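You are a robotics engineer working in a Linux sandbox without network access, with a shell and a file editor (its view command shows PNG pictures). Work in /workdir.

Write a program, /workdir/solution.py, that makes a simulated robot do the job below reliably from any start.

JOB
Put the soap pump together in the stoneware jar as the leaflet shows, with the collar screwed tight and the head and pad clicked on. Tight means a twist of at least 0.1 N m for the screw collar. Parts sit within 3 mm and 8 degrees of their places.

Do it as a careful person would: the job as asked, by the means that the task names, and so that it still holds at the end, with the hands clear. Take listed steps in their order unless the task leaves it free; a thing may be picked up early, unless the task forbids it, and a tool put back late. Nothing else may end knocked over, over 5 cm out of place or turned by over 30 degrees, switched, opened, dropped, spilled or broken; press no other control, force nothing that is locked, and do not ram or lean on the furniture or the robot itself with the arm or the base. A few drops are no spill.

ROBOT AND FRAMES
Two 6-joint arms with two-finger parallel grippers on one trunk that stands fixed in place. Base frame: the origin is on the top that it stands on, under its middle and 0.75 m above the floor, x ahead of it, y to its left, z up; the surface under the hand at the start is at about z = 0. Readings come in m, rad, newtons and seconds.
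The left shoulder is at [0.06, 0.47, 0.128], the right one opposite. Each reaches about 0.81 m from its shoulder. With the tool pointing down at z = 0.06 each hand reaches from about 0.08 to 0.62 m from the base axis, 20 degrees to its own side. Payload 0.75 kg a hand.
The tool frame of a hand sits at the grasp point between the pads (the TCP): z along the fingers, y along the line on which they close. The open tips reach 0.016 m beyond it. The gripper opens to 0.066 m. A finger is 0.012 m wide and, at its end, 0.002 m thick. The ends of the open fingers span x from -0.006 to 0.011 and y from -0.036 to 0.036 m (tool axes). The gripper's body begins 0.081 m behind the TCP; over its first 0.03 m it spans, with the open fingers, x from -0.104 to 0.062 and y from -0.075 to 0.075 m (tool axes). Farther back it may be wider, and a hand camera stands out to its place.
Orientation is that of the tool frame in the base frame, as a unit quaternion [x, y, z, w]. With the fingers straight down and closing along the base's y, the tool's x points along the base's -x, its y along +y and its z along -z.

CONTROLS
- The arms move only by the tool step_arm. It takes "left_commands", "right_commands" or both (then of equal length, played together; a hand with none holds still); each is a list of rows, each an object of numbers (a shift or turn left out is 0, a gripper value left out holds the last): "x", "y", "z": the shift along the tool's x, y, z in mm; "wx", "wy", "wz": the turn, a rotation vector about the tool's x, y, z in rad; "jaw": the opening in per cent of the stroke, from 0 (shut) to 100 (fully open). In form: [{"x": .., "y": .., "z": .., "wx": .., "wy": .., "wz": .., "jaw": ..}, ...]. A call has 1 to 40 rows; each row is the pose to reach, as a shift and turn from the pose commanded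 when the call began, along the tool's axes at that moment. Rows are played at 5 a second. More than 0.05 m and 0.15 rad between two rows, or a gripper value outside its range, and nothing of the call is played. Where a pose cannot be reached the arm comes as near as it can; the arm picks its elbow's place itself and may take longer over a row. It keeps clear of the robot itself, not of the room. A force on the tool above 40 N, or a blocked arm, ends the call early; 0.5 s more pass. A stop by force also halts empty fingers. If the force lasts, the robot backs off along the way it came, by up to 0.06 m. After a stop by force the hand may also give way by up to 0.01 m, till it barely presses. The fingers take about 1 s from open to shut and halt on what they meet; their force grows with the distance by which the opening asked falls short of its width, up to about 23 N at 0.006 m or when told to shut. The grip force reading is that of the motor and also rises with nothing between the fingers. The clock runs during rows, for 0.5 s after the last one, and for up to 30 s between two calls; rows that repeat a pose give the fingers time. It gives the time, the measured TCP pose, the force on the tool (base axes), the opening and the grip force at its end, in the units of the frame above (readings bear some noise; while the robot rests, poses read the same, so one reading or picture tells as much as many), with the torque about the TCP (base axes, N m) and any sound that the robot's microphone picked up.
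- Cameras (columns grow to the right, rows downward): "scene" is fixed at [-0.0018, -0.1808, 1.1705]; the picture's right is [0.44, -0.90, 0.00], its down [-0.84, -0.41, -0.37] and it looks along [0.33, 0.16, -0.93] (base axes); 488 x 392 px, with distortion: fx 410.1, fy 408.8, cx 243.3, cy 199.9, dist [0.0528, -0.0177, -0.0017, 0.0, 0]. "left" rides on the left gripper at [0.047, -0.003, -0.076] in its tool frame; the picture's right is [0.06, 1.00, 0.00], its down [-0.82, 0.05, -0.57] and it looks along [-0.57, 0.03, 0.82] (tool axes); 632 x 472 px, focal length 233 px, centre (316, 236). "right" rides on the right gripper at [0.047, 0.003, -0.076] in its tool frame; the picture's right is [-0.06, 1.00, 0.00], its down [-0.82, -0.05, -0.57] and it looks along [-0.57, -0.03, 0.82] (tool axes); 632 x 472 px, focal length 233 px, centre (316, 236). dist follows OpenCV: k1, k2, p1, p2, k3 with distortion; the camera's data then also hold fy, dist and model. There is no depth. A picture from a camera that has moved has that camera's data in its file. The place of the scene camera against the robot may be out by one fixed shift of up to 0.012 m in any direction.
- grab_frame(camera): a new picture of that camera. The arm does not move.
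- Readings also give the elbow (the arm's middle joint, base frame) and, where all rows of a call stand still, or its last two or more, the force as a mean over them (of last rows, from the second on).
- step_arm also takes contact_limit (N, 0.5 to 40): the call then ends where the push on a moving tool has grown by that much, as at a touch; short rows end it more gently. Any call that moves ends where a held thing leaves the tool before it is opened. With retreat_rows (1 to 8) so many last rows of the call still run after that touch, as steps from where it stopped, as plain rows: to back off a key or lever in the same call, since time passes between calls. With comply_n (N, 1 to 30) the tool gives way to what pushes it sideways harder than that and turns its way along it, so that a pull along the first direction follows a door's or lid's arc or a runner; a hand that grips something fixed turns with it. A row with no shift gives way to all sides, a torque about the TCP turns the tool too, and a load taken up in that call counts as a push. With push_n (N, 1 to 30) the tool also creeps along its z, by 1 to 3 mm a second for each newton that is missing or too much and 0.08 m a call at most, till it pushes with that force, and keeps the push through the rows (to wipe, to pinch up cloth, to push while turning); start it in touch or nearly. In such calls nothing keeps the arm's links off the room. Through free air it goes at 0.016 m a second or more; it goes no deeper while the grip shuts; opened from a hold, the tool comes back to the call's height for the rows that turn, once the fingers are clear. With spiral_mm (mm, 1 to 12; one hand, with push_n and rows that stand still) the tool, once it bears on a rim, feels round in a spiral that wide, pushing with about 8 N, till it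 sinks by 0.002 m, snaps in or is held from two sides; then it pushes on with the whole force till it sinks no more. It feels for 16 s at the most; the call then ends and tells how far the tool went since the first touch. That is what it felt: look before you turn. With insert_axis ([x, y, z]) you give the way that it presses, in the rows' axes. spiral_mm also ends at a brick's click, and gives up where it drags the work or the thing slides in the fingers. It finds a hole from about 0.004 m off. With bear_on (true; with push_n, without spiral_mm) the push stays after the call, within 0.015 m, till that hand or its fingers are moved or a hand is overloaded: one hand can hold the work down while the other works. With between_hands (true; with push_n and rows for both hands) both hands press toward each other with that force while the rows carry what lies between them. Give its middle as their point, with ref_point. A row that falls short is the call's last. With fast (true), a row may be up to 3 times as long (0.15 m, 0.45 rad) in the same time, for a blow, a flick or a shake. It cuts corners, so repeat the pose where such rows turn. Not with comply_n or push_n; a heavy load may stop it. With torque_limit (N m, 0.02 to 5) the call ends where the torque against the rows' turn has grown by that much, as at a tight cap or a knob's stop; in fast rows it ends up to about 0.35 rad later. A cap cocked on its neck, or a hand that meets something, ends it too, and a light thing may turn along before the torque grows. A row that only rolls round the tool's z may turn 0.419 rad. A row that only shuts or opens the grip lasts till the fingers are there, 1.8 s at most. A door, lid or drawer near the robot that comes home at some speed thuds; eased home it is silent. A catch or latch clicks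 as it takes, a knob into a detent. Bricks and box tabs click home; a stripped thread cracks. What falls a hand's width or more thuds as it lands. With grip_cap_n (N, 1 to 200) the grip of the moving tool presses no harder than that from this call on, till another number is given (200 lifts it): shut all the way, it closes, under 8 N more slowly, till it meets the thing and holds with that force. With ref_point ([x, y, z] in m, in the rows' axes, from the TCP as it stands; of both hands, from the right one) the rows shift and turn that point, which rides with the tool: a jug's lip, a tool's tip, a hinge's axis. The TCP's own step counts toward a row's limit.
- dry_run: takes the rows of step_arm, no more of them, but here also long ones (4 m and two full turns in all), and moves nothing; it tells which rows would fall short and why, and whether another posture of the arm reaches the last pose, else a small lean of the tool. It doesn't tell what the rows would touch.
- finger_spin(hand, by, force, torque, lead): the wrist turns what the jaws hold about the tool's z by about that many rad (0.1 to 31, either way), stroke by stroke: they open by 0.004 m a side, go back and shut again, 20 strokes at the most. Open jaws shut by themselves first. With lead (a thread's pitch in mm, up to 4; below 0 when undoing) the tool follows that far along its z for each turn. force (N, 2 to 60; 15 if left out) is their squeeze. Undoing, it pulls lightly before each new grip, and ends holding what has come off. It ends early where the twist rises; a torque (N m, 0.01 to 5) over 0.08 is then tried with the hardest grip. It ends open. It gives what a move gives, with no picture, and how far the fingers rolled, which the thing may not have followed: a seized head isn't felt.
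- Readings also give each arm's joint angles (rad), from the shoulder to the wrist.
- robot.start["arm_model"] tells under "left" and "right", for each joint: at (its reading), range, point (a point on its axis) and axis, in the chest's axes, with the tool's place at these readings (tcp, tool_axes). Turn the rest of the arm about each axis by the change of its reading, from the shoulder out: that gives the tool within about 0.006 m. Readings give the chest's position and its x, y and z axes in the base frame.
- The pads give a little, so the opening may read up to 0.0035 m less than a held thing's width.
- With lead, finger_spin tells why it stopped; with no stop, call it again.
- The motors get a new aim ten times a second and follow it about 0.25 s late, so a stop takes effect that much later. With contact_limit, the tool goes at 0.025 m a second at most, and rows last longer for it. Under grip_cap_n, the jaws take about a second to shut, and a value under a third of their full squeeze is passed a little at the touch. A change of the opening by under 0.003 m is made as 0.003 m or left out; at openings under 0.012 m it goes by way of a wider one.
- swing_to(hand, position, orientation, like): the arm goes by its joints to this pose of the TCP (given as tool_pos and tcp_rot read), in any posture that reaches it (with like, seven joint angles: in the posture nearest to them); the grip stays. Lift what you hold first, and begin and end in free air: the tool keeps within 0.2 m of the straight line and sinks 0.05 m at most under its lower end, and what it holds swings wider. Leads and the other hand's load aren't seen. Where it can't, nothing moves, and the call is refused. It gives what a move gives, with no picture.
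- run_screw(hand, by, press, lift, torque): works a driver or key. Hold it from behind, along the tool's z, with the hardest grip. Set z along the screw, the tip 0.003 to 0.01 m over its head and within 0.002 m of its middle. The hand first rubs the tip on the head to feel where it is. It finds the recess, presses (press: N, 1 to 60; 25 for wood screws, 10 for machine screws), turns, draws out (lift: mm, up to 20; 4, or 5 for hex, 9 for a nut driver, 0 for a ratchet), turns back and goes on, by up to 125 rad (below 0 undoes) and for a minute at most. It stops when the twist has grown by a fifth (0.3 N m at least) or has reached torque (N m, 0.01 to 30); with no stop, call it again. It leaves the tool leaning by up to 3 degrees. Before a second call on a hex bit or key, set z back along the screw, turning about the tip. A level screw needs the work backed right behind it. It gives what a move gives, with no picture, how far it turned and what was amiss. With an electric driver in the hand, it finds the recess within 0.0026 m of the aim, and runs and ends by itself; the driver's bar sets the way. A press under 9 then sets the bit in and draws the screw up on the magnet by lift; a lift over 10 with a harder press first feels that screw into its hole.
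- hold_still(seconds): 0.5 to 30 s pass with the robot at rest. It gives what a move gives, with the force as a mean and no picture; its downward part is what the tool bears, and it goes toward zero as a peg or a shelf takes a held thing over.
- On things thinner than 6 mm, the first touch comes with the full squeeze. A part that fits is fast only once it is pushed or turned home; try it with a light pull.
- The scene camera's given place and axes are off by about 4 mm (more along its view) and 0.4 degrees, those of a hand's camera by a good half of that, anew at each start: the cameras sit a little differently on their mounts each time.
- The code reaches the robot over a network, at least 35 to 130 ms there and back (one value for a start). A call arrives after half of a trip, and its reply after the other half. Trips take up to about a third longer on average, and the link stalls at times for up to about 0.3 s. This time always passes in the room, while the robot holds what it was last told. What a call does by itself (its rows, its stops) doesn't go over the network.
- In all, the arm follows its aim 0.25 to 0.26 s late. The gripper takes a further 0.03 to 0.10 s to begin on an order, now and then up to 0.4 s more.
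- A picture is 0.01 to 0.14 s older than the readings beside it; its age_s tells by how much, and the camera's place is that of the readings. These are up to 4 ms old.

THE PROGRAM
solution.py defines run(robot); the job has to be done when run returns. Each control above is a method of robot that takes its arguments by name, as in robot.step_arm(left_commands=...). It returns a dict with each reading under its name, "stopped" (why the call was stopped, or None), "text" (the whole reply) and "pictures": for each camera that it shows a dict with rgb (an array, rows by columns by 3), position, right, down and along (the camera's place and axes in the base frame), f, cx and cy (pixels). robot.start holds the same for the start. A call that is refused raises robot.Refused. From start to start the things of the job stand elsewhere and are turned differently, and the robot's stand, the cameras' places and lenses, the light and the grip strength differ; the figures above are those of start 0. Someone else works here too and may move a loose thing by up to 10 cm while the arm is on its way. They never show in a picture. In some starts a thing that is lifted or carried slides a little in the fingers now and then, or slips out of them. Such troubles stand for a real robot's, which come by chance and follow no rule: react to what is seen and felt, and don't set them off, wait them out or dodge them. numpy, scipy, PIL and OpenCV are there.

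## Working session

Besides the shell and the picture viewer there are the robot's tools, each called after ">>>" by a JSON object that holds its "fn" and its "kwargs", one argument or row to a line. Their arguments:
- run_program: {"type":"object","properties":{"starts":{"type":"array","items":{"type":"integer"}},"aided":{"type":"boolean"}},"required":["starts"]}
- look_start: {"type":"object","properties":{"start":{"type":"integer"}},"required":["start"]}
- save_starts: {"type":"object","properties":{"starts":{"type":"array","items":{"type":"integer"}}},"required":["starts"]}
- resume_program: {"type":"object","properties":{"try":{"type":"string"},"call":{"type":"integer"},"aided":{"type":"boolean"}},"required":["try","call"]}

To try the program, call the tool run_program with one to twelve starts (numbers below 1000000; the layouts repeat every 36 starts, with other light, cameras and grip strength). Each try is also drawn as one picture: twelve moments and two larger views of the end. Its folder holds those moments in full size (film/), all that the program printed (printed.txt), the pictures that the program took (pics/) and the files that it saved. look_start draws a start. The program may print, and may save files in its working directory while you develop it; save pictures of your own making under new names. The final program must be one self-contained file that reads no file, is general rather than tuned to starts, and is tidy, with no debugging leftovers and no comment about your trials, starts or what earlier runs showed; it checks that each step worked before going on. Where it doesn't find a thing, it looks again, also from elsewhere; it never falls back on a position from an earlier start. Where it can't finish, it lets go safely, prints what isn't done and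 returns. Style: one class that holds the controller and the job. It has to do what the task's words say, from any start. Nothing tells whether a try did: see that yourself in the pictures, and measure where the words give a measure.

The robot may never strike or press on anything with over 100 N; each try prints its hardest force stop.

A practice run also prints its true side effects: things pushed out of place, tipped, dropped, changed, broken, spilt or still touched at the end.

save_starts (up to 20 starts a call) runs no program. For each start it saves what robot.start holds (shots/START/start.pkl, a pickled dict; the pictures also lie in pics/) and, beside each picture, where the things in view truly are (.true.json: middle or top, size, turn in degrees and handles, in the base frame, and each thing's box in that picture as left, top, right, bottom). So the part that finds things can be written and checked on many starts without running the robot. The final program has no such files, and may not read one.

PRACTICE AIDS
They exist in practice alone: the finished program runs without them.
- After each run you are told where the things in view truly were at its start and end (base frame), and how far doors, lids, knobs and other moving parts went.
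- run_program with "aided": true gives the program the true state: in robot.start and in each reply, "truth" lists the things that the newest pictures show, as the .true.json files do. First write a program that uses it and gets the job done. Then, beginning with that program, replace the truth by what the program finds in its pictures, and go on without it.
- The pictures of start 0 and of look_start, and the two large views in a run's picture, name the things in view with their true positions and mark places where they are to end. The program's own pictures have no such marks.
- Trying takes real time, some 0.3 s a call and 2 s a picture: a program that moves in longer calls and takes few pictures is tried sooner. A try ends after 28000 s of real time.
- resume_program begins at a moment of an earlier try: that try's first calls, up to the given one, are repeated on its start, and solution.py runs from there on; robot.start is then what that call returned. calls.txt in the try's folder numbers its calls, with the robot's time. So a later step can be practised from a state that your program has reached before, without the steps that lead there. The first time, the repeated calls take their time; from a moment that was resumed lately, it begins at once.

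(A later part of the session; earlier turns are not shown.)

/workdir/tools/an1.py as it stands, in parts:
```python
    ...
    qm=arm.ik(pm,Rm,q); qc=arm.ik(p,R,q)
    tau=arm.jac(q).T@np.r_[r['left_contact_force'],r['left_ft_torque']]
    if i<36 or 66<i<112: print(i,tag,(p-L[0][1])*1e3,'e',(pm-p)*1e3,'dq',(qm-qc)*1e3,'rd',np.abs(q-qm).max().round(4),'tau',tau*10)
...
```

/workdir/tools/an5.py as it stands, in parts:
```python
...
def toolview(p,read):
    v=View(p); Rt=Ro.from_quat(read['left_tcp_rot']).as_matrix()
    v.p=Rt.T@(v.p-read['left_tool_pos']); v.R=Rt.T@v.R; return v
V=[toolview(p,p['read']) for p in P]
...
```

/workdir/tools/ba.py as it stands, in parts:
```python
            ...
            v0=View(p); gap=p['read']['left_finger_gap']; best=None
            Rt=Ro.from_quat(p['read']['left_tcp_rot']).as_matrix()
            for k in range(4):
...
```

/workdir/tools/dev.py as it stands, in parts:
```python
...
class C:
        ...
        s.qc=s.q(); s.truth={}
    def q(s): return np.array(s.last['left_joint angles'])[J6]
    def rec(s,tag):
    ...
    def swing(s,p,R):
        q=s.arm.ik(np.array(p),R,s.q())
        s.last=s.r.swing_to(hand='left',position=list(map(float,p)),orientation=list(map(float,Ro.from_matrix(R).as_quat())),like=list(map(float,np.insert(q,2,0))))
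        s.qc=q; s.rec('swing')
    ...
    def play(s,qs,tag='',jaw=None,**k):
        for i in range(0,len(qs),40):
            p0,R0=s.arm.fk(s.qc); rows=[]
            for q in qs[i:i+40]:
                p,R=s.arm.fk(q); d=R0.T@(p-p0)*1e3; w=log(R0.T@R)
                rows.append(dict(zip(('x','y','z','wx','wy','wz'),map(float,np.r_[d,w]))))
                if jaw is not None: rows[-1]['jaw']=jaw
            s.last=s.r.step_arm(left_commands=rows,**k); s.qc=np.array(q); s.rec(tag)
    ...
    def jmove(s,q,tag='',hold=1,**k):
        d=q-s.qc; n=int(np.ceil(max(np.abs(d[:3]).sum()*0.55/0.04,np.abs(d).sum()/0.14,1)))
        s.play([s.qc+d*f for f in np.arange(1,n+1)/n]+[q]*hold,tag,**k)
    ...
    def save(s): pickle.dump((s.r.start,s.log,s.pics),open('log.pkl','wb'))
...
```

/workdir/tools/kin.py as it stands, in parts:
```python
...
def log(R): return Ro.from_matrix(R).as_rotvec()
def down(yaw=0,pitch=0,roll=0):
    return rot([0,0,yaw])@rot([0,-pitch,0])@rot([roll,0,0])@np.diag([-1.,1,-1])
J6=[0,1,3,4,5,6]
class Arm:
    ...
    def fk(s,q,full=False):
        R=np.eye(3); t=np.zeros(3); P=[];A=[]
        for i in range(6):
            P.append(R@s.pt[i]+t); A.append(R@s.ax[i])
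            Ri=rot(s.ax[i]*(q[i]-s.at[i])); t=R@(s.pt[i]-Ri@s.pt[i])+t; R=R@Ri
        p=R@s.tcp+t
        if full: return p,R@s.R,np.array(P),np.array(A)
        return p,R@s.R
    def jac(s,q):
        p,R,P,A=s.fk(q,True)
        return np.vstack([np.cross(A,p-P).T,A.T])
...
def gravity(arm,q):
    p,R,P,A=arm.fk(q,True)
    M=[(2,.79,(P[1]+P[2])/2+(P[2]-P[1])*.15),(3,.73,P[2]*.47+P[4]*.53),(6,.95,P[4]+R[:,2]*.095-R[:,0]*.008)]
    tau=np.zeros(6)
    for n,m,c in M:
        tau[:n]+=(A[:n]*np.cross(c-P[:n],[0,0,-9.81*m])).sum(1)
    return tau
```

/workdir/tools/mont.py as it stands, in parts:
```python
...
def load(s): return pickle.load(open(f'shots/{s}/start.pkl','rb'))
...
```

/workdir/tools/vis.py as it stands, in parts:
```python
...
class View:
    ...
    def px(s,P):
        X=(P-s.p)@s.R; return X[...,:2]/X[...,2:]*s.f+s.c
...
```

```bash
cd /workdir
cat > solution.py <<'E'
import sys,time,json; sys.path.insert(0,'/workdir/tools')
from dev import *
def run(robot):
    c=C(robot)
    c.swing((.38,.17,0.22),down(-0.75,0))
    for i in range(4): c.play([c.qc]*2,tag='rest')
    q0=c.qc.copy()
    seq=list(np.arange(3,31,3))+list(np.arange(27,-19,-3))+list(np.arange(-17,12,1))
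    for s in seq: c.play([q0+s*1e-3]*2,tag='all')
    for i in range(3): c.play([c.qc]*2,tag='rest')
    for k in range(3):
        for s in (60,0,-60,0):
            c.jmove(q0+s*1e-3,tag='big',hold=1+k*2)
            for i in range(2): c.play([c.qc]*2,tag='rest')
    c.save()
E
```

```text
(no output)
```

>>> {"fn": "run_program", "kwargs": {
  "starts": [0,3],
  "aided": true
}}

```text
start 0: the program ran to its end; ended at 112 s after 99 calls; force stops 0; side effects: none; picture: runs/009_start0/film.png
truly, at the start (base frame, m): neck seal middle [0.265, 0.325, 0.013], turned -90.0 degrees; pump barrel middle [0.435, 0.33, 0.039], turned -90.0 degrees; dip tube middle [0.435, 0.27, 0.04], turned -90.0 degrees; valve ball middle [0.305, 0.206, 0.014], turned 45.0 degrees; pump spring middle [0.486, 0.224, 0.021], turned 169.0 degrees; piston middle [0.265, 0.005, 0.038], turned -90.0 degrees; guide ring middle [0.286, 0.131, 0.017], turned -117.0 degrees; lock sleeve middle [0.23, 0.135, 0.014], turned -88.0 degrees; screw collar middle [0.21, -0.033, 0.017], turned -24.0 degrees; spout head middle [0.504, -0.007, 0.013], turned 45.0 degrees; thumb pad middle [0.34, 0.325, 0.013], turned -90.0 degrees; bottle cap middle [0.3, -0.33, 0.081], turned -85.0 degrees; white spray button middle [0.399, 0.446, 0.109], slid to -0.0 (shut 0.0, open 0.005); spray hood middle [0.399, 0.446, 0.106], turned -25.0 degrees; bottle cap middle [0.39, -0.335, 0.081], turned -95.0 degrees; blue spray button middle [0.461, 0.436, 0.124], slid to -0.0 (shut 0.0, open 0.005)
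truly, at the end (base frame, m): neck seal middle [0.265, 0.325, 0.013], turned -90.0 degrees; pump barrel middle [0.435, 0.33, 0.039], turned -90.0 degrees; dip tube middle [0.435, 0.27, 0.04], turned -90.0 degrees; valve ball middle [0.305, 0.206, 0.014], turned 45.0 degrees; pump spring middle [0.486, 0.224, 0.021], turned 169.0 degrees; piston middle [0.265, 0.005, 0.038], turned -90.0 degrees; guide ring middle [0.286, 0.131, 0.017], turned -117.0 degrees; lock sleeve middle [0.23, 0.135, 0.014], turned -88.0 degrees; screw collar middle [0.21, -0.033, 0.017], turned -24.0 degrees; spout head middle [0.504, -0.007, 0.013], turned 45.0 degrees; thumb pad middle [0.34, 0.325, 0.013], turned -90.0 degrees; stoneware jar middle [0.38, 0.17, 0.066], turned -90.0 degrees; parts board middle [0.36, 0.17, 0.022], turned -90.0 degrees; bottle cap middle [0.3, -0.33, 0.081], turned -85.0 degrees; blue spray button middle [0.461, 0.436, 0.124], slid to -0.0 (shut 0.0, open 0.005); bottle cap middle [0.39, -0.335, 0.081], turned -95.0 degrees
truly, parts that move: white spray button slides from 0 (shut) to 5 (open) mm: -0 at the start, -0 to -0 on the way, -0 at the end; blue spray button slides from 0 (shut) to 5 (open) mm: -0 at the start, -0 to -0 on the way, -0 at the end

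start 3: the program ran to its end; ended at 106 s after 99 calls; force stops 0; side effects: none; picture: runs/009_start3/film.png
truly, at the start (base frame, m): neck seal middle [0.215, 0.375, 0.013], turned -90.0 degrees; pump barrel middle [0.385, 0.38, 0.039], turned -90.0 degrees; dip tube middle [0.385, 0.32, 0.04], turned -90.0 degrees; valve ball middle [0.216, 0.268, 0.014], turned -112.0 degrees; pump spring middle [0.413, 0.259, 0.021], turned -121.0 degrees; piston middle [0.215, 0.055, 0.038], turned -90.0 degrees; guide ring middle [0.162, 0.307, 0.01], turned 2.0 degrees; lock sleeve middle [0.17, 0.201, 0.012], turned 141.0 degrees; screw collar middle [0.268, 0.028, 0.021], turned 153.0 degrees; spout head middle [0.438, 0.135, 0.012], turned 179.0 degrees; thumb pad middle [0.29, 0.375, 0.013], turned -90.0 degrees; blue spray button middle [0.411, 0.486, 0.124], slid to -0.0 (shut 0.0, open 0.005); white spray button middle [0.349, 0.496, 0.109], slid to -0.0 (shut 0.0, open 0.005); spray hood middle [0.349, 0.496, 0.106], turned -25.0 degrees; spray top middle [0.411, 0.486, 0.061], turned 20.0 degrees; soap pump middle [0.512, 0.501, 0.163], slid to -0.0 (shut 0.0, open 0.011)
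truly, at the end (base frame, m): neck seal middle [0.215, 0.375, 0.013], turned -90.0 degrees; pump barrel middle [0.385, 0.38, 0.039], turned -90.0 degrees; dip tube middle [0.385, 0.32, 0.04], turned -90.0 degrees; valve ball middle [0.216, 0.268, 0.014], turned -112.0 degrees; pump spring middle [0.413, 0.259, 0.021], turned -121.0 degrees; piston middle [0.215, 0.055, 0.038], turned -90.0 degrees; guide ring middle [0.162, 0.307, 0.01], turned 2.0 degrees; lock sleeve middle [0.17, 0.201, 0.012], turned 141.0 degrees; screw collar middle [0.268, 0.028, 0.021], turned 153.0 degrees; spout head middle [0.438, 0.135, 0.012], turned 179.0 degrees; thumb pad middle [0.29, 0.375, 0.013], turned -90.0 degrees; stoneware jar middle [0.33, 0.22, 0.066], turned -90.0 degrees; parts board middle [0.31, 0.22, 0.022], turned -90.0 degrees; dosing cup middle [0.445, -0.03, 0.024], turned -70.0 degrees; bottle cap middle [0.34, -0.285, 0.081], turned -95.0 degrees; bottle cap middle [0.25, -0.28, 0.081], turned -85.0 degrees
truly, parts that move: blue spray button slides from 0 (shut) to 5 (open) mm: -0 at the start, -0 to -0 on the way, -0 at the end; white spray button slides from 0 (shut) to 5 (open) mm: -0 at the start, -0 to -0 on the way, -0 at the end; soap pump slides from 0 (shut) to 11 (open) mm: -0 at the start, -0 to -0 on the way, -0 at the end
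```

```bash
cd /workdir; cat > /tmp/a.py <<'E'
import sys,pickle; sys.path.insert(0,'tools')
from kin import *
np.set_printoptions(precision=1,suppress=True,linewidth=200,floatmode='fixed',formatter={'float':'{:5.1f}'.format})
def qest(arm,r):
    q0=np.array(r['left_joint angles'])[J6]; p,R=arm.fk(q0); J=arm.jac(q0)
    e=np.r_[r['left_tool_pos']-p,log(Ro.from_quat(r['left_tcp_rot']).as_matrix()@R.T)]; w=1/np.repeat([.00004,.0006],3)
    return q0+np.linalg.lstsq(np.vstack([J*w[:,None],np.eye(6)/.0006]),np.r_[e*w,np.zeros(6)],rcond=None)[0]
st,lg,pics=pickle.load(open('runs/009_start0/log.pkl','rb')); arm=Arm(st); q0=lg[0][1]; p0=arm.fk(q0)[0]; print(q0)
for t,qc,r in lg:
    q=qest(arm,r); print('%5s %4.0f'%(t,(qc-q0)[0]*1e3),(q-q0)*1e3,'lag',(q-qc)*1e3,'p',(r['left_tool_pos']-p0)*1e3,'F',np.array(r['left_contact_force']))
E
python /tmp/a.py
```

```text
[  0.8   0.3   1.2  -0.0   1.6   0.0]
swing    0 [ -3.2   5.8  17.9  -0.3   1.9   9.1] lag [ -3.2   5.8  17.9  -0.3   1.9   9.1] p [ -1.3   3.2  -7.8] F [ -5.0   4.3  -2.5]
 rest    0 [ -3.4   6.5  16.4   0.4  -0.0   8.0] lag [ -3.4   6.5  16.4   0.4  -0.0   8.0] p [ -0.8   2.7  -7.7] F [ -4.2   4.2  -2.3]
 rest    0 [ -3.0   6.7  15.7   0.5   1.0   8.2] lag [ -3.0   6.7  15.7   0.5   1.0   8.2] p [ -1.0   2.6  -7.6] F [ -4.6   3.8  -2.2]
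 rest    0 [ -2.9   7.0  15.0   0.6   0.8   8.3] lag [ -2.9   7.0  15.0   0.6   0.8   8.3] p [ -0.9   2.4  -7.5] F [ -3.9   2.6  -1.6]
 rest    0 [ -2.7   7.1  14.5   0.3   0.7   7.0] lag [ -2.7   7.1  14.5   0.3   0.7   7.0] p [ -0.8   2.3  -7.4] F [ -3.6   1.7  -1.7]
  all    3 [ -1.8   9.5  14.7   3.5   0.5   7.6] lag [ -4.8   6.5  11.7   0.5  -2.5   4.6] p [ -1.4   1.4  -8.5] F [ -1.8   2.1  -0.1]
  all    6 [ -2.4  13.5  14.5   6.0   4.2   8.3] lag [ -8.4   7.5   8.5  -0.0  -1.8   2.3] p [ -1.8   1.5 -10.2] F [ -2.0   2.5  -0.6]
  all    9 [  2.7  13.9  15.1   7.1   5.2   7.7] lag [ -6.3   4.9   6.1  -1.9  -3.8  -1.3] p [ -3.7  -0.1 -10.5] F [  0.5  -0.2   1.1]
  all   12 [  7.4  18.2  17.6   8.3  11.2   8.8] lag [ -4.6   6.2   5.6  -3.7  -0.8  -3.2] p [ -6.2  -0.8 -13.1] F [  1.1  -0.2   1.8]
  all   15 [ 10.4  18.8  24.6   9.9  11.2  13.7] lag [ -4.6   3.8   9.6  -5.1  -3.8  -1.3] p [ -8.3  -1.1 -15.4] F [ -1.5   1.9   1.1]
  all   18 [ 12.8  21.9  27.5  11.3  12.9  16.4] lag [ -5.2   3.9   9.5  -6.7  -5.1  -1.6] p [ -9.7  -1.6 -17.5] F [  0.4   0.2   1.4]
  all   21 [ 14.1  29.2  29.2  20.6  21.3  18.8] lag [ -6.9   8.2   8.2  -0.4   0.3  -2.2] p [-12.4  -2.3 -21.0] F [ -2.1   1.9  -0.3]
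  all   24 [ 17.2  31.9  29.3  21.3  22.5  20.4] lag [ -6.8   7.9   5.3  -2.7  -1.5  -3.6] p [-13.5  -3.3 -22.2] F [ -0.8   2.2   0.8]
  all   27 [ 21.3  31.3  35.7  23.3  22.7  25.1] lag [ -5.7   4.3   8.7  -3.7  -4.3  -1.9] p [-16.0  -3.9 -23.7] F [  0.7   1.9   0.5]
  all   30 [ 24.4  33.2  40.3  28.0  23.6  28.1] lag [ -5.6   3.2  10.3  -2.0  -6.4  -1.9] p [-18.3  -4.8 -25.8] F [ -0.7   1.4  -0.1]
  all   27 [ 24.8  37.5  37.2  27.9  31.0  27.5] lag [ -2.2  10.5  10.2   0.9   4.0   0.5] p [-18.8  -4.5 -26.6] F [ -2.5   2.0  -0.2]
  all   24 [ 24.6  38.8  35.4  27.8  23.9  28.7] lag [  0.6  14.8  11.4   3.8  -0.1   4.7] p [-17.4  -5.8 -26.8] F [ -1.9   1.7  -1.1]
  all   21 [ 24.7  37.7  32.7  21.1  24.3  27.6] lag [  3.7  16.7  11.7   0.1   3.3   6.6] p [-16.2  -5.1 -25.6] F [ -2.9   2.7  -2.0]
  all   18 [ 24.2  38.3  31.6  17.4  22.3  25.4] lag [  6.2  20.3  13.6  -0.6   4.3   7.4] p [-15.1  -4.9 -25.6] F [ -2.5   1.4  -2.0]
  all   15 [ 23.2  38.0  29.4  15.5  14.6  21.5] lag [  8.2  23.0  14.4   0.5  -0.4   6.5] p [-13.1  -5.7 -25.0] F [ -1.3   0.0  -2.6]
  all   12 [ 17.7  37.5  25.9  15.5  14.3  16.3] lag [  5.7  25.5  13.9   3.5   2.3   4.3] p [-10.9  -4.5 -23.8] F [  0.4  -0.8  -2.1]
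  all    9 [ 13.4  37.2  21.7  13.5  13.2  12.0] lag [  4.4  28.2  12.7   4.5   4.2   3.0] p [ -8.6  -3.6 -22.5] F [ -1.6  -0.2  -1.1]
  all    6 [ 12.4  37.0  18.6   6.6  11.9  11.3] lag [  6.4  31.0  12.6   0.6   5.9   5.3] p [ -6.7  -2.9 -21.5] F [  0.1  -0.4  -2.2]
  all    3 [  7.7  35.3  15.7   6.4   7.4   4.2] lag [  4.7  32.3  12.7   3.4   4.4   1.2] p [ -4.3  -2.3 -20.0] F [  1.2   0.2  -2.9]
  all    0 [  6.3  29.5  14.2   2.4  -0.5   0.5] lag [  6.3  29.5  14.2   2.4  -0.5   0.5] p [ -2.3  -2.3 -17.1] F [  1.7  -3.4  -0.7]
  all   -3 [  5.8  29.9   8.1  -5.3   0.7   1.4] lag [  8.8  32.9  11.1  -2.3   3.7   4.4] p [ -0.4  -1.7 -15.5] F [  0.6  -0.7  -2.6]
  all   -6 [ -3.0  26.8   7.1  -3.2  -3.4  -7.0] lag [  3.0  32.8  13.1   2.8   2.6  -1.0] p [  2.5   0.3 -13.9] F [  1.1  -0.9  -2.6]
  all   -9 [ -2.8  21.1   6.7  -8.7 -10.6  -7.0] lag [  6.2  30.1  15.7   0.3  -1.6   2.0] p [  4.0   0.3 -11.3] F [  0.3  -1.5  -2.5]
  all  -12 [ -5.6  18.1  -0.9 -13.1 -10.4  -9.6] lag [  6.4  30.1  11.1  -1.1   1.6   2.4] p [  6.3   1.1  -7.7] F [  2.2  -2.1  -1.2]
  all  -15 [ -7.8  18.0  -1.8 -12.4 -11.4 -12.2] lag [  7.2  33.0  13.2   2.6   3.6   2.8] p [  7.1   1.5  -7.4] F [  0.2  -1.6  -2.8]
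  all  -18 [-11.4  14.7  -5.6 -15.9 -17.2 -17.0] lag [  6.6  32.7  12.4   2.1   0.8   1.0] p [  9.8   2.1  -4.8] F [  1.2  -2.0  -1.2]
  all  -17 [-11.9  12.8  -5.3 -15.8 -20.3 -17.3] lag [  5.1  29.8  11.7   1.2  -3.3  -0.3] p [ 10.2   2.0  -4.0] F [  3.2  -4.2   0.8]
  all  -16 [-12.2  11.5  -5.8 -15.9 -18.9 -17.4] lag [  3.8  27.5  10.2   0.1  -2.9  -1.4] p [ 10.1   2.3  -3.3] F [  1.3  -2.0   0.1]
  all  -15 [-12.2  10.8  -5.5 -15.9 -13.6 -16.4] lag [  2.8  25.8   9.5  -0.9   1.4  -1.4] p [  9.2   3.1  -3.1] F [  1.5  -2.7  -0.4]
  all  -14 [-12.4  10.7  -5.6 -15.3 -16.3 -13.7] lag [  1.6  24.7   8.4  -1.3  -2.3   0.3] p [  9.6   2.7  -3.0] F [  3.5  -3.4   2.6]
  all  -13 [-12.4  10.2  -4.8 -15.3 -15.3 -13.7] lag [  0.6  23.2   8.2  -2.3  -2.3  -0.7] p [  9.3   3.0  -3.0] F [  4.4  -3.4   0.7]
  all  -12 [-12.3   9.7  -4.3 -15.2 -15.6 -13.6] lag [ -0.3  21.7   7.7  -3.2  -3.6  -1.6] p [  9.2   3.0  -3.0] F [  2.6  -2.7   2.1]
  all  -11 [-12.1   9.5  -2.9 -15.6 -16.9 -13.5] lag [ -1.1  20.5   8.1  -4.6  -5.9  -2.5] p [  9.2   3.0  -3.3] F [  4.1  -3.5   1.8]
  all  -10 [-12.5   9.2  -2.8 -10.4  -4.2 -14.5] lag [ -2.5  19.2   7.2  -0.4   5.8  -4.5] p [  6.7   4.1  -3.2] F [ -2.5   2.2  -1.4]
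  all   -9 [-12.3   9.4  -3.5 -10.3  -4.4 -14.4] lag [ -3.3  18.4   5.5  -1.3   4.6  -5.4] p [  6.8   3.9  -3.1] F [  0.8  -0.9   1.3]
  all   -8 [-12.2   9.1  -2.3 -10.4 -10.6 -14.4] lag [ -4.2  17.1   5.7  -2.4  -2.6  -6.4] p [  7.5   3.2  -3.3] F [  3.2  -1.8   2.8]
  all   -7 [-11.5   9.5  -2.2  -6.9  -4.1 -12.0] lag [ -4.5  16.5   4.8   0.1   2.9  -5.0] p [  5.9   3.3  -3.5] F [ -1.8   2.4  -1.4]
  all   -6 [-11.8   9.2  -1.8  -5.4  -6.0 -12.1] lag [ -5.8  15.2   4.2   0.6  -0.0  -6.1] p [  6.0   3.0  -3.5] F [  1.9  -1.8   1.9]
  all   -5 [-11.7   9.5  -1.8  -5.4  -6.2 -11.2] lag [ -6.7  14.5   3.2  -0.4  -1.2  -6.2] p [  6.0   2.9  -3.6] F [  2.6  -1.7   2.1]
  all   -4 [-11.4   9.5   1.5  -5.3  -9.2 -11.0] lag [ -7.4  13.5   5.5  -1.3  -5.2  -7.0] p [  5.9   2.8  -4.6] F [  2.5  -2.6   1.3]
  all   -3 [ -9.4   9.6   1.7  -3.6   0.7  -8.0] lag [ -6.4  12.6   4.7  -0.6   3.7  -5.0] p [  3.6   3.3  -4.7] F [ -1.2   2.2  -0.3]
  all   -2 [ -8.1   9.2   2.2  -4.0  -0.9  -6.4] lag [ -6.1  11.2   4.2  -2.0   1.1  -4.4] p [  3.4   2.8  -4.7] F [  2.4   0.1   1.0]
  all   -1 [ -8.0   9.6   3.9  -3.9  -2.6  -6.3] lag [ -7.0  10.6   4.9  -2.9  -1.6  -5.3] p [  3.4   2.7  -5.4] F [  3.0  -1.3   3.0]
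  all    0 [ -5.9   9.3   7.2  -2.2   4.1  -3.8] lag [ -5.9   9.3   7.2  -2.2   4.1  -3.8] p [  1.1   3.1  -6.2] F [ -2.0   3.3  -0.9]
  all    1 [ -3.3  10.2   6.5  -2.2   3.4  -0.5] lag [ -4.3   9.2   5.5  -3.2   2.4  -1.5] p [  0.6   2.0  -6.4] F [ -1.6   3.0  -1.0]
  all    2 [ -3.4  10.7   6.1  -1.9   0.3  -0.5] lag [ -5.4   8.7   4.1  -3.9  -1.7  -2.5] p [  1.1   1.5  -6.5] F [  0.0   0.6   1.9]
  all    3 [ -3.0  12.0   6.7   0.7   6.0   0.3] lag [ -6.0   9.0   3.7  -2.3   3.0  -2.7] p [ -0.2   1.8  -7.2] F [ -2.9   2.5  -0.4]
  all    4 [ -2.2  12.1   6.9   0.9   6.0   0.7] lag [ -6.2   8.1   2.9  -3.1   2.0  -3.3] p [ -0.5   1.5  -7.3] F [  0.1   0.8   0.9]
  all    5 [ -1.5  15.3   6.9   1.9   8.4   3.0] lag [ -6.5  10.3   1.9  -3.1   3.4  -2.0] p [ -1.0   1.3  -8.7] F [ -1.5   2.8  -0.3]
  all    6 [ -0.7  15.5   6.9   2.0   8.2   4.4] lag [ -6.7   9.5   0.9  -4.0   2.2  -1.6] p [ -1.2   1.0  -8.8] F [ -0.3   0.8   0.5]
  all    7 [  2.3  15.7  13.2   1.9   3.3   6.9] lag [ -4.7   8.7   6.2  -5.1  -3.7  -0.1] p [ -2.2   0.2 -10.8] F [  2.5  -1.0   2.1]
  all    8 [  2.9  15.9  13.2   3.1  10.7   7.7] lag [ -5.1   7.9   5.2  -4.9   2.7  -0.3] p [ -3.6   0.8 -10.8] F [ -1.6   2.8  -0.6]
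  all    9 [  3.1  16.0  13.7   3.8   8.4  10.1] lag [ -5.9   7.0   4.7  -5.2  -0.6   1.1] p [ -3.5   0.4 -11.0] F [  1.9  -0.4   2.0]
  all   10 [  3.5  19.3  13.6   5.2  12.4  10.0] lag [ -6.5   9.3   3.6  -4.8   2.4   0.0] p [ -4.2   0.4 -12.4] F [ -2.3   0.9   0.0]
  all   11 [  6.4  19.7  14.8   5.7  11.9   9.6] lag [ -4.6   8.7   3.8  -5.3   0.9  -1.4] p [ -5.2  -0.5 -12.9] F [  2.0  -1.7   2.0]
 rest   11 [  6.8  19.8  15.6   9.3  11.5   9.9] lag [ -4.2   8.8   4.6  -1.7   0.5  -1.1] p [ -5.9  -1.1 -13.2] F [  1.0  -0.7   2.0]
 rest   11 [  6.8  20.0  15.9   9.3  11.3   9.9] lag [ -4.2   9.0   4.9  -1.7   0.3  -1.1] p [ -5.9  -1.1 -13.4] F [  0.5  -0.5   1.9]
 rest   11 [  6.8  20.0  16.5   9.7  11.3   9.9] lag [ -4.2   9.0   5.5  -1.3   0.3  -1.1] p [ -6.0  -1.1 -13.5] F [  1.1  -0.9   1.4]
  big   60 [ 54.3  65.0  68.4  59.1  55.2  57.7] lag [ -5.7   5.0   8.4  -0.9  -4.8  -2.3] p [-39.1 -10.5 -45.7] F [ -0.1   1.1   0.3]
 rest   60 [ 54.6  65.0  68.7  58.9  55.1  56.9] lag [ -5.4   5.0   8.7  -1.1  -4.9  -3.1] p [-39.2 -10.5 -45.8] F [ -1.5   2.2   0.0]
 rest   60 [ 54.8  65.3  68.9  59.0  54.9  57.0] lag [ -5.2   5.3   8.9  -1.0  -5.1  -3.0] p [-39.3 -10.6 -46.0] F [ -1.5   1.5   0.3]
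  big    0 [  6.4  32.4  11.2   4.0   5.3   8.5] lag [  6.4  32.4  11.2   4.0   5.3   8.5] p [ -2.8  -2.3 -17.5] F [  0.1  -1.3  -2.1]
 rest    0 [  6.3  32.0  10.7   3.5   4.8   8.4] lag [  6.3  32.0  10.7   3.5   4.8   8.4] p [ -2.6  -2.3 -17.2] F [  1.3  -1.9  -1.5]
 rest    0 [  6.1  31.1  10.1   3.5   5.4   8.4] lag [  6.1  31.1  10.1   3.5   5.4   8.4] p [ -2.6  -2.2 -16.6] F [  1.1  -1.2  -1.2]
  big  -60 [-55.8 -27.7 -51.6 -59.2 -49.3 -53.5] lag [  4.2  32.3   8.4   0.8  10.7   6.5] p [ 35.7  17.4  29.4] F [  0.3  -0.8  -2.0]
 rest  -60 [-56.1 -28.8 -51.0 -59.0 -52.1 -55.0] lag [  3.9  31.2   9.0   1.0   7.9   5.0] p [ 36.0  17.3  29.8] F [  1.0  -2.1  -0.7]
 rest  -60 [-56.7 -29.2 -51.7 -59.1 -51.9 -55.3] lag [  3.3  30.8   8.3   0.9   8.1   4.7] p [ 36.2  17.5  30.2] F [  1.0  -1.0  -1.2]
  big    0 [ -3.7   6.5   3.5   0.2  -3.0  -4.8] lag [ -3.7   6.5   3.5   0.2  -3.0  -4.8] p [  1.5   0.8  -3.9] F [ -0.9   1.7   1.0]
 rest    0 [ -3.0   6.6   4.0  -0.6  -2.6  -3.5] lag [ -3.0   6.6   4.0  -0.6  -2.6  -3.5] p [  1.3   0.8  -4.1] F [ -0.9   0.9   0.2]
 rest    0 [ -2.9   6.8   4.5  -0.6  -2.7  -3.5] lag [ -2.9   6.8   4.5  -0.6  -2.7  -3.5] p [  1.2   0.8  -4.3] F [ -1.2   2.1   0.1]
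  big   60 [ 54.1  68.8  59.5  58.4  60.4  53.1] lag [ -5.9   8.8  -0.5  -1.6   0.4  -6.9] p [-38.2 -11.1 -44.8] F [  0.2   1.4   0.8]
 rest   60 [ 54.2  69.0  60.0  58.5  60.2  53.1] lag [ -5.8   9.0  -0.0  -1.5   0.2  -6.9] p [-38.3 -11.1 -45.0] F [  0.3   0.1   1.2]
 rest   60 [ 54.2  68.9  60.8  58.5  59.4  53.1] lag [ -5.8   8.9   0.8  -1.5  -0.6  -6.9] p [-38.3 -11.1 -45.2] F [  0.0   1.2   1.8]
  big    0 [  3.4  29.4  11.0   3.4   6.9   2.3] lag [  3.4  29.4  11.0   3.4   6.9   2.3] p [ -2.2  -0.9 -16.1] F [ -0.9  -0.9  -2.0]
 rest    0 [  3.3  28.7  11.0   3.0   6.0   2.2] lag [  3.3  28.7  11.0   3.0   6.0   2.2] p [ -2.0  -0.9 -15.8] F [  0.5  -0.5  -2.5]
 rest    0 [  3.7  28.6   9.9   3.1   6.1   2.4] lag [  3.7  28.6   9.9   3.1   6.1   2.4] p [ -2.0  -1.2 -15.4] F [  0.7  -0.4  -2.3]
  big  -60 [-55.8 -31.8 -44.9 -57.4 -55.0 -50.9] lag [  4.2  28.2  15.1   2.6   5.0   9.1] p [ 35.1  17.4  29.2] F [  1.2  -1.4  -1.2]
 rest  -60 [-55.9 -32.4 -45.3 -57.4 -55.3 -51.0] lag [  4.1  27.6  14.7   2.6   4.7   9.0] p [ 35.2  17.4  29.6] F [  0.9  -1.7  -2.5]
 rest  -60 [-56.6 -32.5 -45.3 -57.6 -55.2 -51.4] lag [  3.4  27.5  14.7   2.4   4.8   8.6] p [ 35.4  17.7  29.7] F [  0.9  -1.7  -0.9]
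  big    0 [ -5.7   0.9   8.3  -2.8  -5.4  -3.7] lag [ -5.7   0.9   8.3  -2.8  -5.4  -3.7] p [  1.8   2.5  -2.9] F [  0.2   0.1   1.4]
 rest    0 [ -5.3   2.0   7.8  -3.4  -4.0  -2.5] lag [ -5.3   2.0   7.8  -3.4  -4.0  -2.5] p [  1.7   2.5  -3.2] F [ -0.4   0.2   1.1]
 rest    0 [ -5.2   1.9   8.6  -3.4  -4.3  -2.4] lag [ -5.2   1.9   8.6  -3.4  -4.3  -2.4] p [  1.6   2.5  -3.4] F [ -0.1   0.5   1.8]
  big   60 [ 52.5  64.6  64.3  60.1  56.8  55.4] lag [ -7.5   4.6   4.3   0.1  -3.2  -4.6] p [-38.3 -10.5 -44.4] F [  0.5  -0.2   1.2]
 rest   60 [ 52.5  64.7  64.9  60.1  56.8  55.4] lag [ -7.5   4.7   4.9   0.1  -3.2  -4.6] p [-38.4 -10.4 -44.6] F [  0.4   1.2   1.0]
 rest   60 [ 52.8  64.9  65.4  59.7  56.9  55.6] lag [ -7.2   4.9   5.4  -0.3  -3.1  -4.4] p [-38.5 -10.4 -44.8] F [ -0.6   0.2   1.1]
  big    0 [  2.4  28.9  13.0   1.4   4.6   6.9] lag [  2.4  28.9  13.0   1.4   4.6   6.9] p [ -1.6  -0.3 -16.5] F [  0.6  -0.5  -2.0]
 rest    0 [  2.3  28.4  12.8   1.3   4.4   6.8] lag [  2.3  28.4  12.8   1.3   4.4   6.8] p [ -1.5  -0.3 -16.2] F [ -0.5   0.2  -2.1]
 rest    0 [  2.7  28.7  10.3   1.1   4.2   7.1] lag [  2.7  28.7  10.3   1.1   4.2   7.1] p [ -1.2  -0.8 -15.6] F [ -0.1  -0.5  -2.8]
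  big  -60 [-54.8 -35.9 -44.0 -59.3 -59.7 -54.3] lag [  5.2  24.1  16.0   0.7   0.3   5.7] p [ 35.3  17.2  30.9] F [  3.7  -3.5   0.3]
 rest  -60 [-55.0 -36.2 -44.1 -59.4 -59.4 -54.4] lag [  5.0  23.8  15.9   0.6   0.6   5.6] p [ 35.3  17.3  31.1] F [  3.3  -3.4   0.4]
 rest  -60 [-55.0 -36.4 -44.4 -59.4 -59.3 -54.4] lag [  5.0  23.6  15.6   0.6   0.7   5.6] p [ 35.3  17.3  31.3] F [  2.6  -3.6   0.8]
  big    0 [ -7.5   5.5   1.7  -0.9  -0.8  -8.3] lag [ -7.5   5.5   1.7  -0.9  -0.8  -8.3] p [  2.6   2.3  -2.9] F [  0.7   0.2   1.9]
 rest    0 [ -7.5   5.7   2.3  -0.3  -1.0  -8.3] lag [ -7.5   5.7   2.3  -0.3  -1.0  -8.3] p [  2.5   2.3  -3.2] F [ -0.3   0.4   2.2]
 rest    0 [ -7.4   5.4   3.4  -0.3  -1.7  -8.2] lag [ -7.4   5.4   3.4  -0.3  -1.7  -8.2] p [  2.4   2.3  -3.4] F [  1.5   1.0   2.2]
```

```bash
cd /workdir
cat > /tmp/a.py <<'E'
import sys,pickle; sys.path.insert(0,'tools')
from vis import *
sets=pickle.load(open('view/sets2.pkl','rb'))
run,B,V,mp,mR=sets[2]
st,lg,pics=pickle.load(open(f'runs/{run}/log.pkl','rb'))
T={t['name']:t for p in pics for t in p['truth']}
ims=[]
for v in V:
    n=v.pic['tag']
    if n in('spout head','pump spring','valve ball'):
        c=np.array(T[n]['centre']); u=v.px(c); d=np.linalg.norm(c-v.p); h=int((.042 if n=='spout head' else .022)/d*233*1.1)
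        im=cv2.getRectSubPix(v.rgb,(2*h,2*h),tuple(map(float,u))); im=cv2.resize(im,(400,400),interpolation=cv2.INTER_CUBIC)
        im=np.clip((im/255.)**.6*255*1.2,0,255).astype(np.uint8); ims.append(im); print(n,T[n],d)
while len(ims)%4: ims.append(ims[0]*0)
cv2.imwrite('view/a.png',np.vstack([np.hstack(ims[i:i+4]) for i in range(0,len(ims),4)])[...,::-1])
E
python /tmp/a.py
```

```text
valve ball {'name': 'valve ball', 'centre': [0.302, 0.202, 0.014], 'size': [0.014, 0.014, 0.014], 'yaw': 105.0, 'tilt': 0, 'foot_top_z': [0.007, 0.021]} 0.1358382559727349
valve ball {'name': 'valve ball', 'centre': [0.302, 0.202, 0.014], 'size': [0.014, 0.014, 0.014], 'yaw': 105.0, 'tilt': 0, 'foot_top_z': [0.007, 0.021]} 0.14690621158136916
pump spring {'name': 'pump spring', 'centre': [0.33, 0.089, 0.021], 'size': [0.019, 0.019, 0.028], 'yaw': -152.0, 'tilt': 0, 'foot_top_z': [0.007, 0.035]} 0.10843394586333671
pump spring {'name': 'pump spring', 'centre': [0.33, 0.089, 0.021], 'size': [0.019, 0.019, 0.028], 'yaw': -152.0, 'tilt': 0, 'foot_top_z': [0.007, 0.035]} 0.12931187099155914
spout head {'name': 'spout head', 'centre': [0.403, 0.041, 0.016], 'size': [0.024, 0.062, 0.033], 'yaw': 8.0, 'tilt': 90, 'foot_top_z': [-0.001, 0.033]} 0.12640471364125433
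spout head {'name': 'spout head', 'centre': [0.403, 0.041, 0.016], 'size': [0.024, 0.062, 0.033], 'yaw': 8.0, 'tilt': 90, 'foot_top_z': [-0.001, 0.033]} 0.13860401840570621
spout head {'name': 'spout head', 'centre': [0.403, 0.041, 0.016], 'size': [0.024, 0.062, 0.033], 'yaw': 8.0, 'tilt': 90, 'foot_top_z': [-0.001, 0.033]} 0.1461352776893479
```

View /workdir/view/a.png

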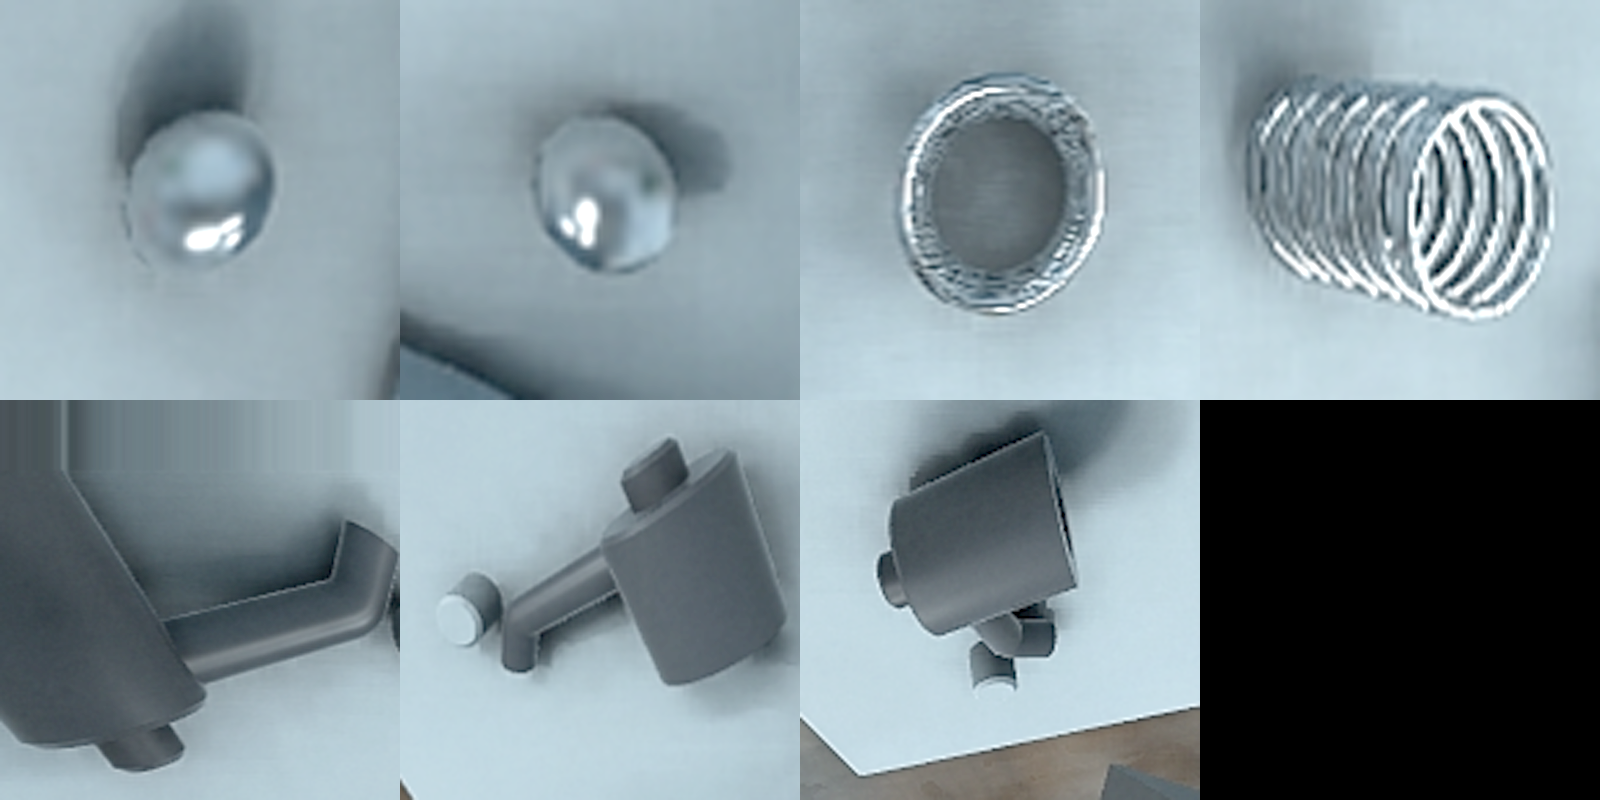

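```bash
cd /workdir; cat >> tools/kin.py <<'E'
def qest(arm,r):
    q0=np.array(r['left_joint angles'])[J6]; p,R=arm.fk(q0); J=arm.jac(q0)
    e=np.r_[r['left_tool_pos']-p,log(Ro.from_quat(r['left_tcp_rot']).as_matrix()@R.T)]; w=1/np.repeat([.00004,.0006],3)
    return q0+np.linalg.lstsq(np.vstack([J*w[:,None],np.eye(6)/.0006]),np.r_[e*w,np.zeros(6)],rcond=None)[0]
E
cat > /tmp/a.py <<'E'
import sys,pickle; sys.path.insert(0,'tools')
from kin import *
np.set_printoptions(precision=2,suppress=True,linewidth=200)
for run in('009_start0','009_start3'):
    st,lg,pics=pickle.load(open(f'runs/{run}/log.pkl','rb')); arm=Arm(st)
    L=[];T=[]
    for t,qc,r in lg:
        q=qest(arm,r); L.append(q-qc); T.append(arm.jac(q).T@np.r_[r['left_contact_force'],r['left_ft_torque']])
    L=np.array(L);T=np.array(T); print(gravity(arm,q))
    for j in range(6):
        k=np.polyfit(L[:,j],T[:,j],1); print(j,k,'corr',np.corrcoef(L[:,j],T[:,j])[0,1].round(2),'lag pct',np.percentile(L[:,j],[10,90])*1e3,'tau',np.percentile(T[:,j],[10,90]))
st,lg,pics=pickle.load(open(f'runs/006_start0/log.pkl','rb')); arm=Arm(st)
for i,(t,qc,r) in enumerate(lg[:150]):
    if r['stopped'] or i>0 and lg[i-1][2]['stopped']: print(i,t,r['text'][:700].split('right_tool')[0],(qest(arm,r)-qc)*1e3)
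E
python /tmp/a.py | head -80
```

```text
[ 0.    7.03  4.   -0.    0.07 -0.  ]
0 [31.93  0.03] corr 0.58 lag pct [-6.83  6.22] tau [-0.39  0.38]
1 [52.49 -0.76] corr 0.8 lag pct [ 4.9 31. ] tau [-0.75  1.04]
2 [78.56 -0.63] corr 0.44 lag pct [ 3.46 14.68] tau [-0.98  0.88]
3 [37.39 -0.  ] corr 0.56 lag pct [-3.77  2.86] tau [-0.23  0.2 ]
4 [16.23 -0.02] corr 0.12 lag pct [-4.03  5.03] tau [-0.65  0.61]
5 [ 9.4 -0. ] corr 0.8 lag pct [-5.58  7.53] tau [-0.07  0.07]
[ 0.    7.01  3.99 -0.    0.06  0.  ]
0 [33.75  0.01] corr 0.57 lag pct [-6.12  4.73] tau [-0.36  0.34]
1 [64.22 -0.94] corr 0.81 lag pct [ 4.23 30.84] tau [-0.86  1.23]
2 [83.86 -0.71] corr 0.59 lag pct [ 2.06 18.05] tau [-1.03  1.08]
3 [29.48 -0.  ] corr 0.4 lag pct [-3.23  2.54] tau [-0.2  0.2]
4 [75.77 -0.01] corr 0.55 lag pct [-3.94  5.32] tau [-0.47  0.56]
5 [ 9.61 -0.01] corr 0.65 lag pct [-4.07  4.09] tau [-0.07  0.06]Traceback (most recent call last):
  File "/tmp/a.py", line 12, in <module>
    st,lg,pics=pickle.load(open(f'runs/006_start0/log.pkl','rb')); arm=Arm(st)
    ^^^^^^^^^^
ValueError: not enough values to unpack (expected 3, got 2)
```

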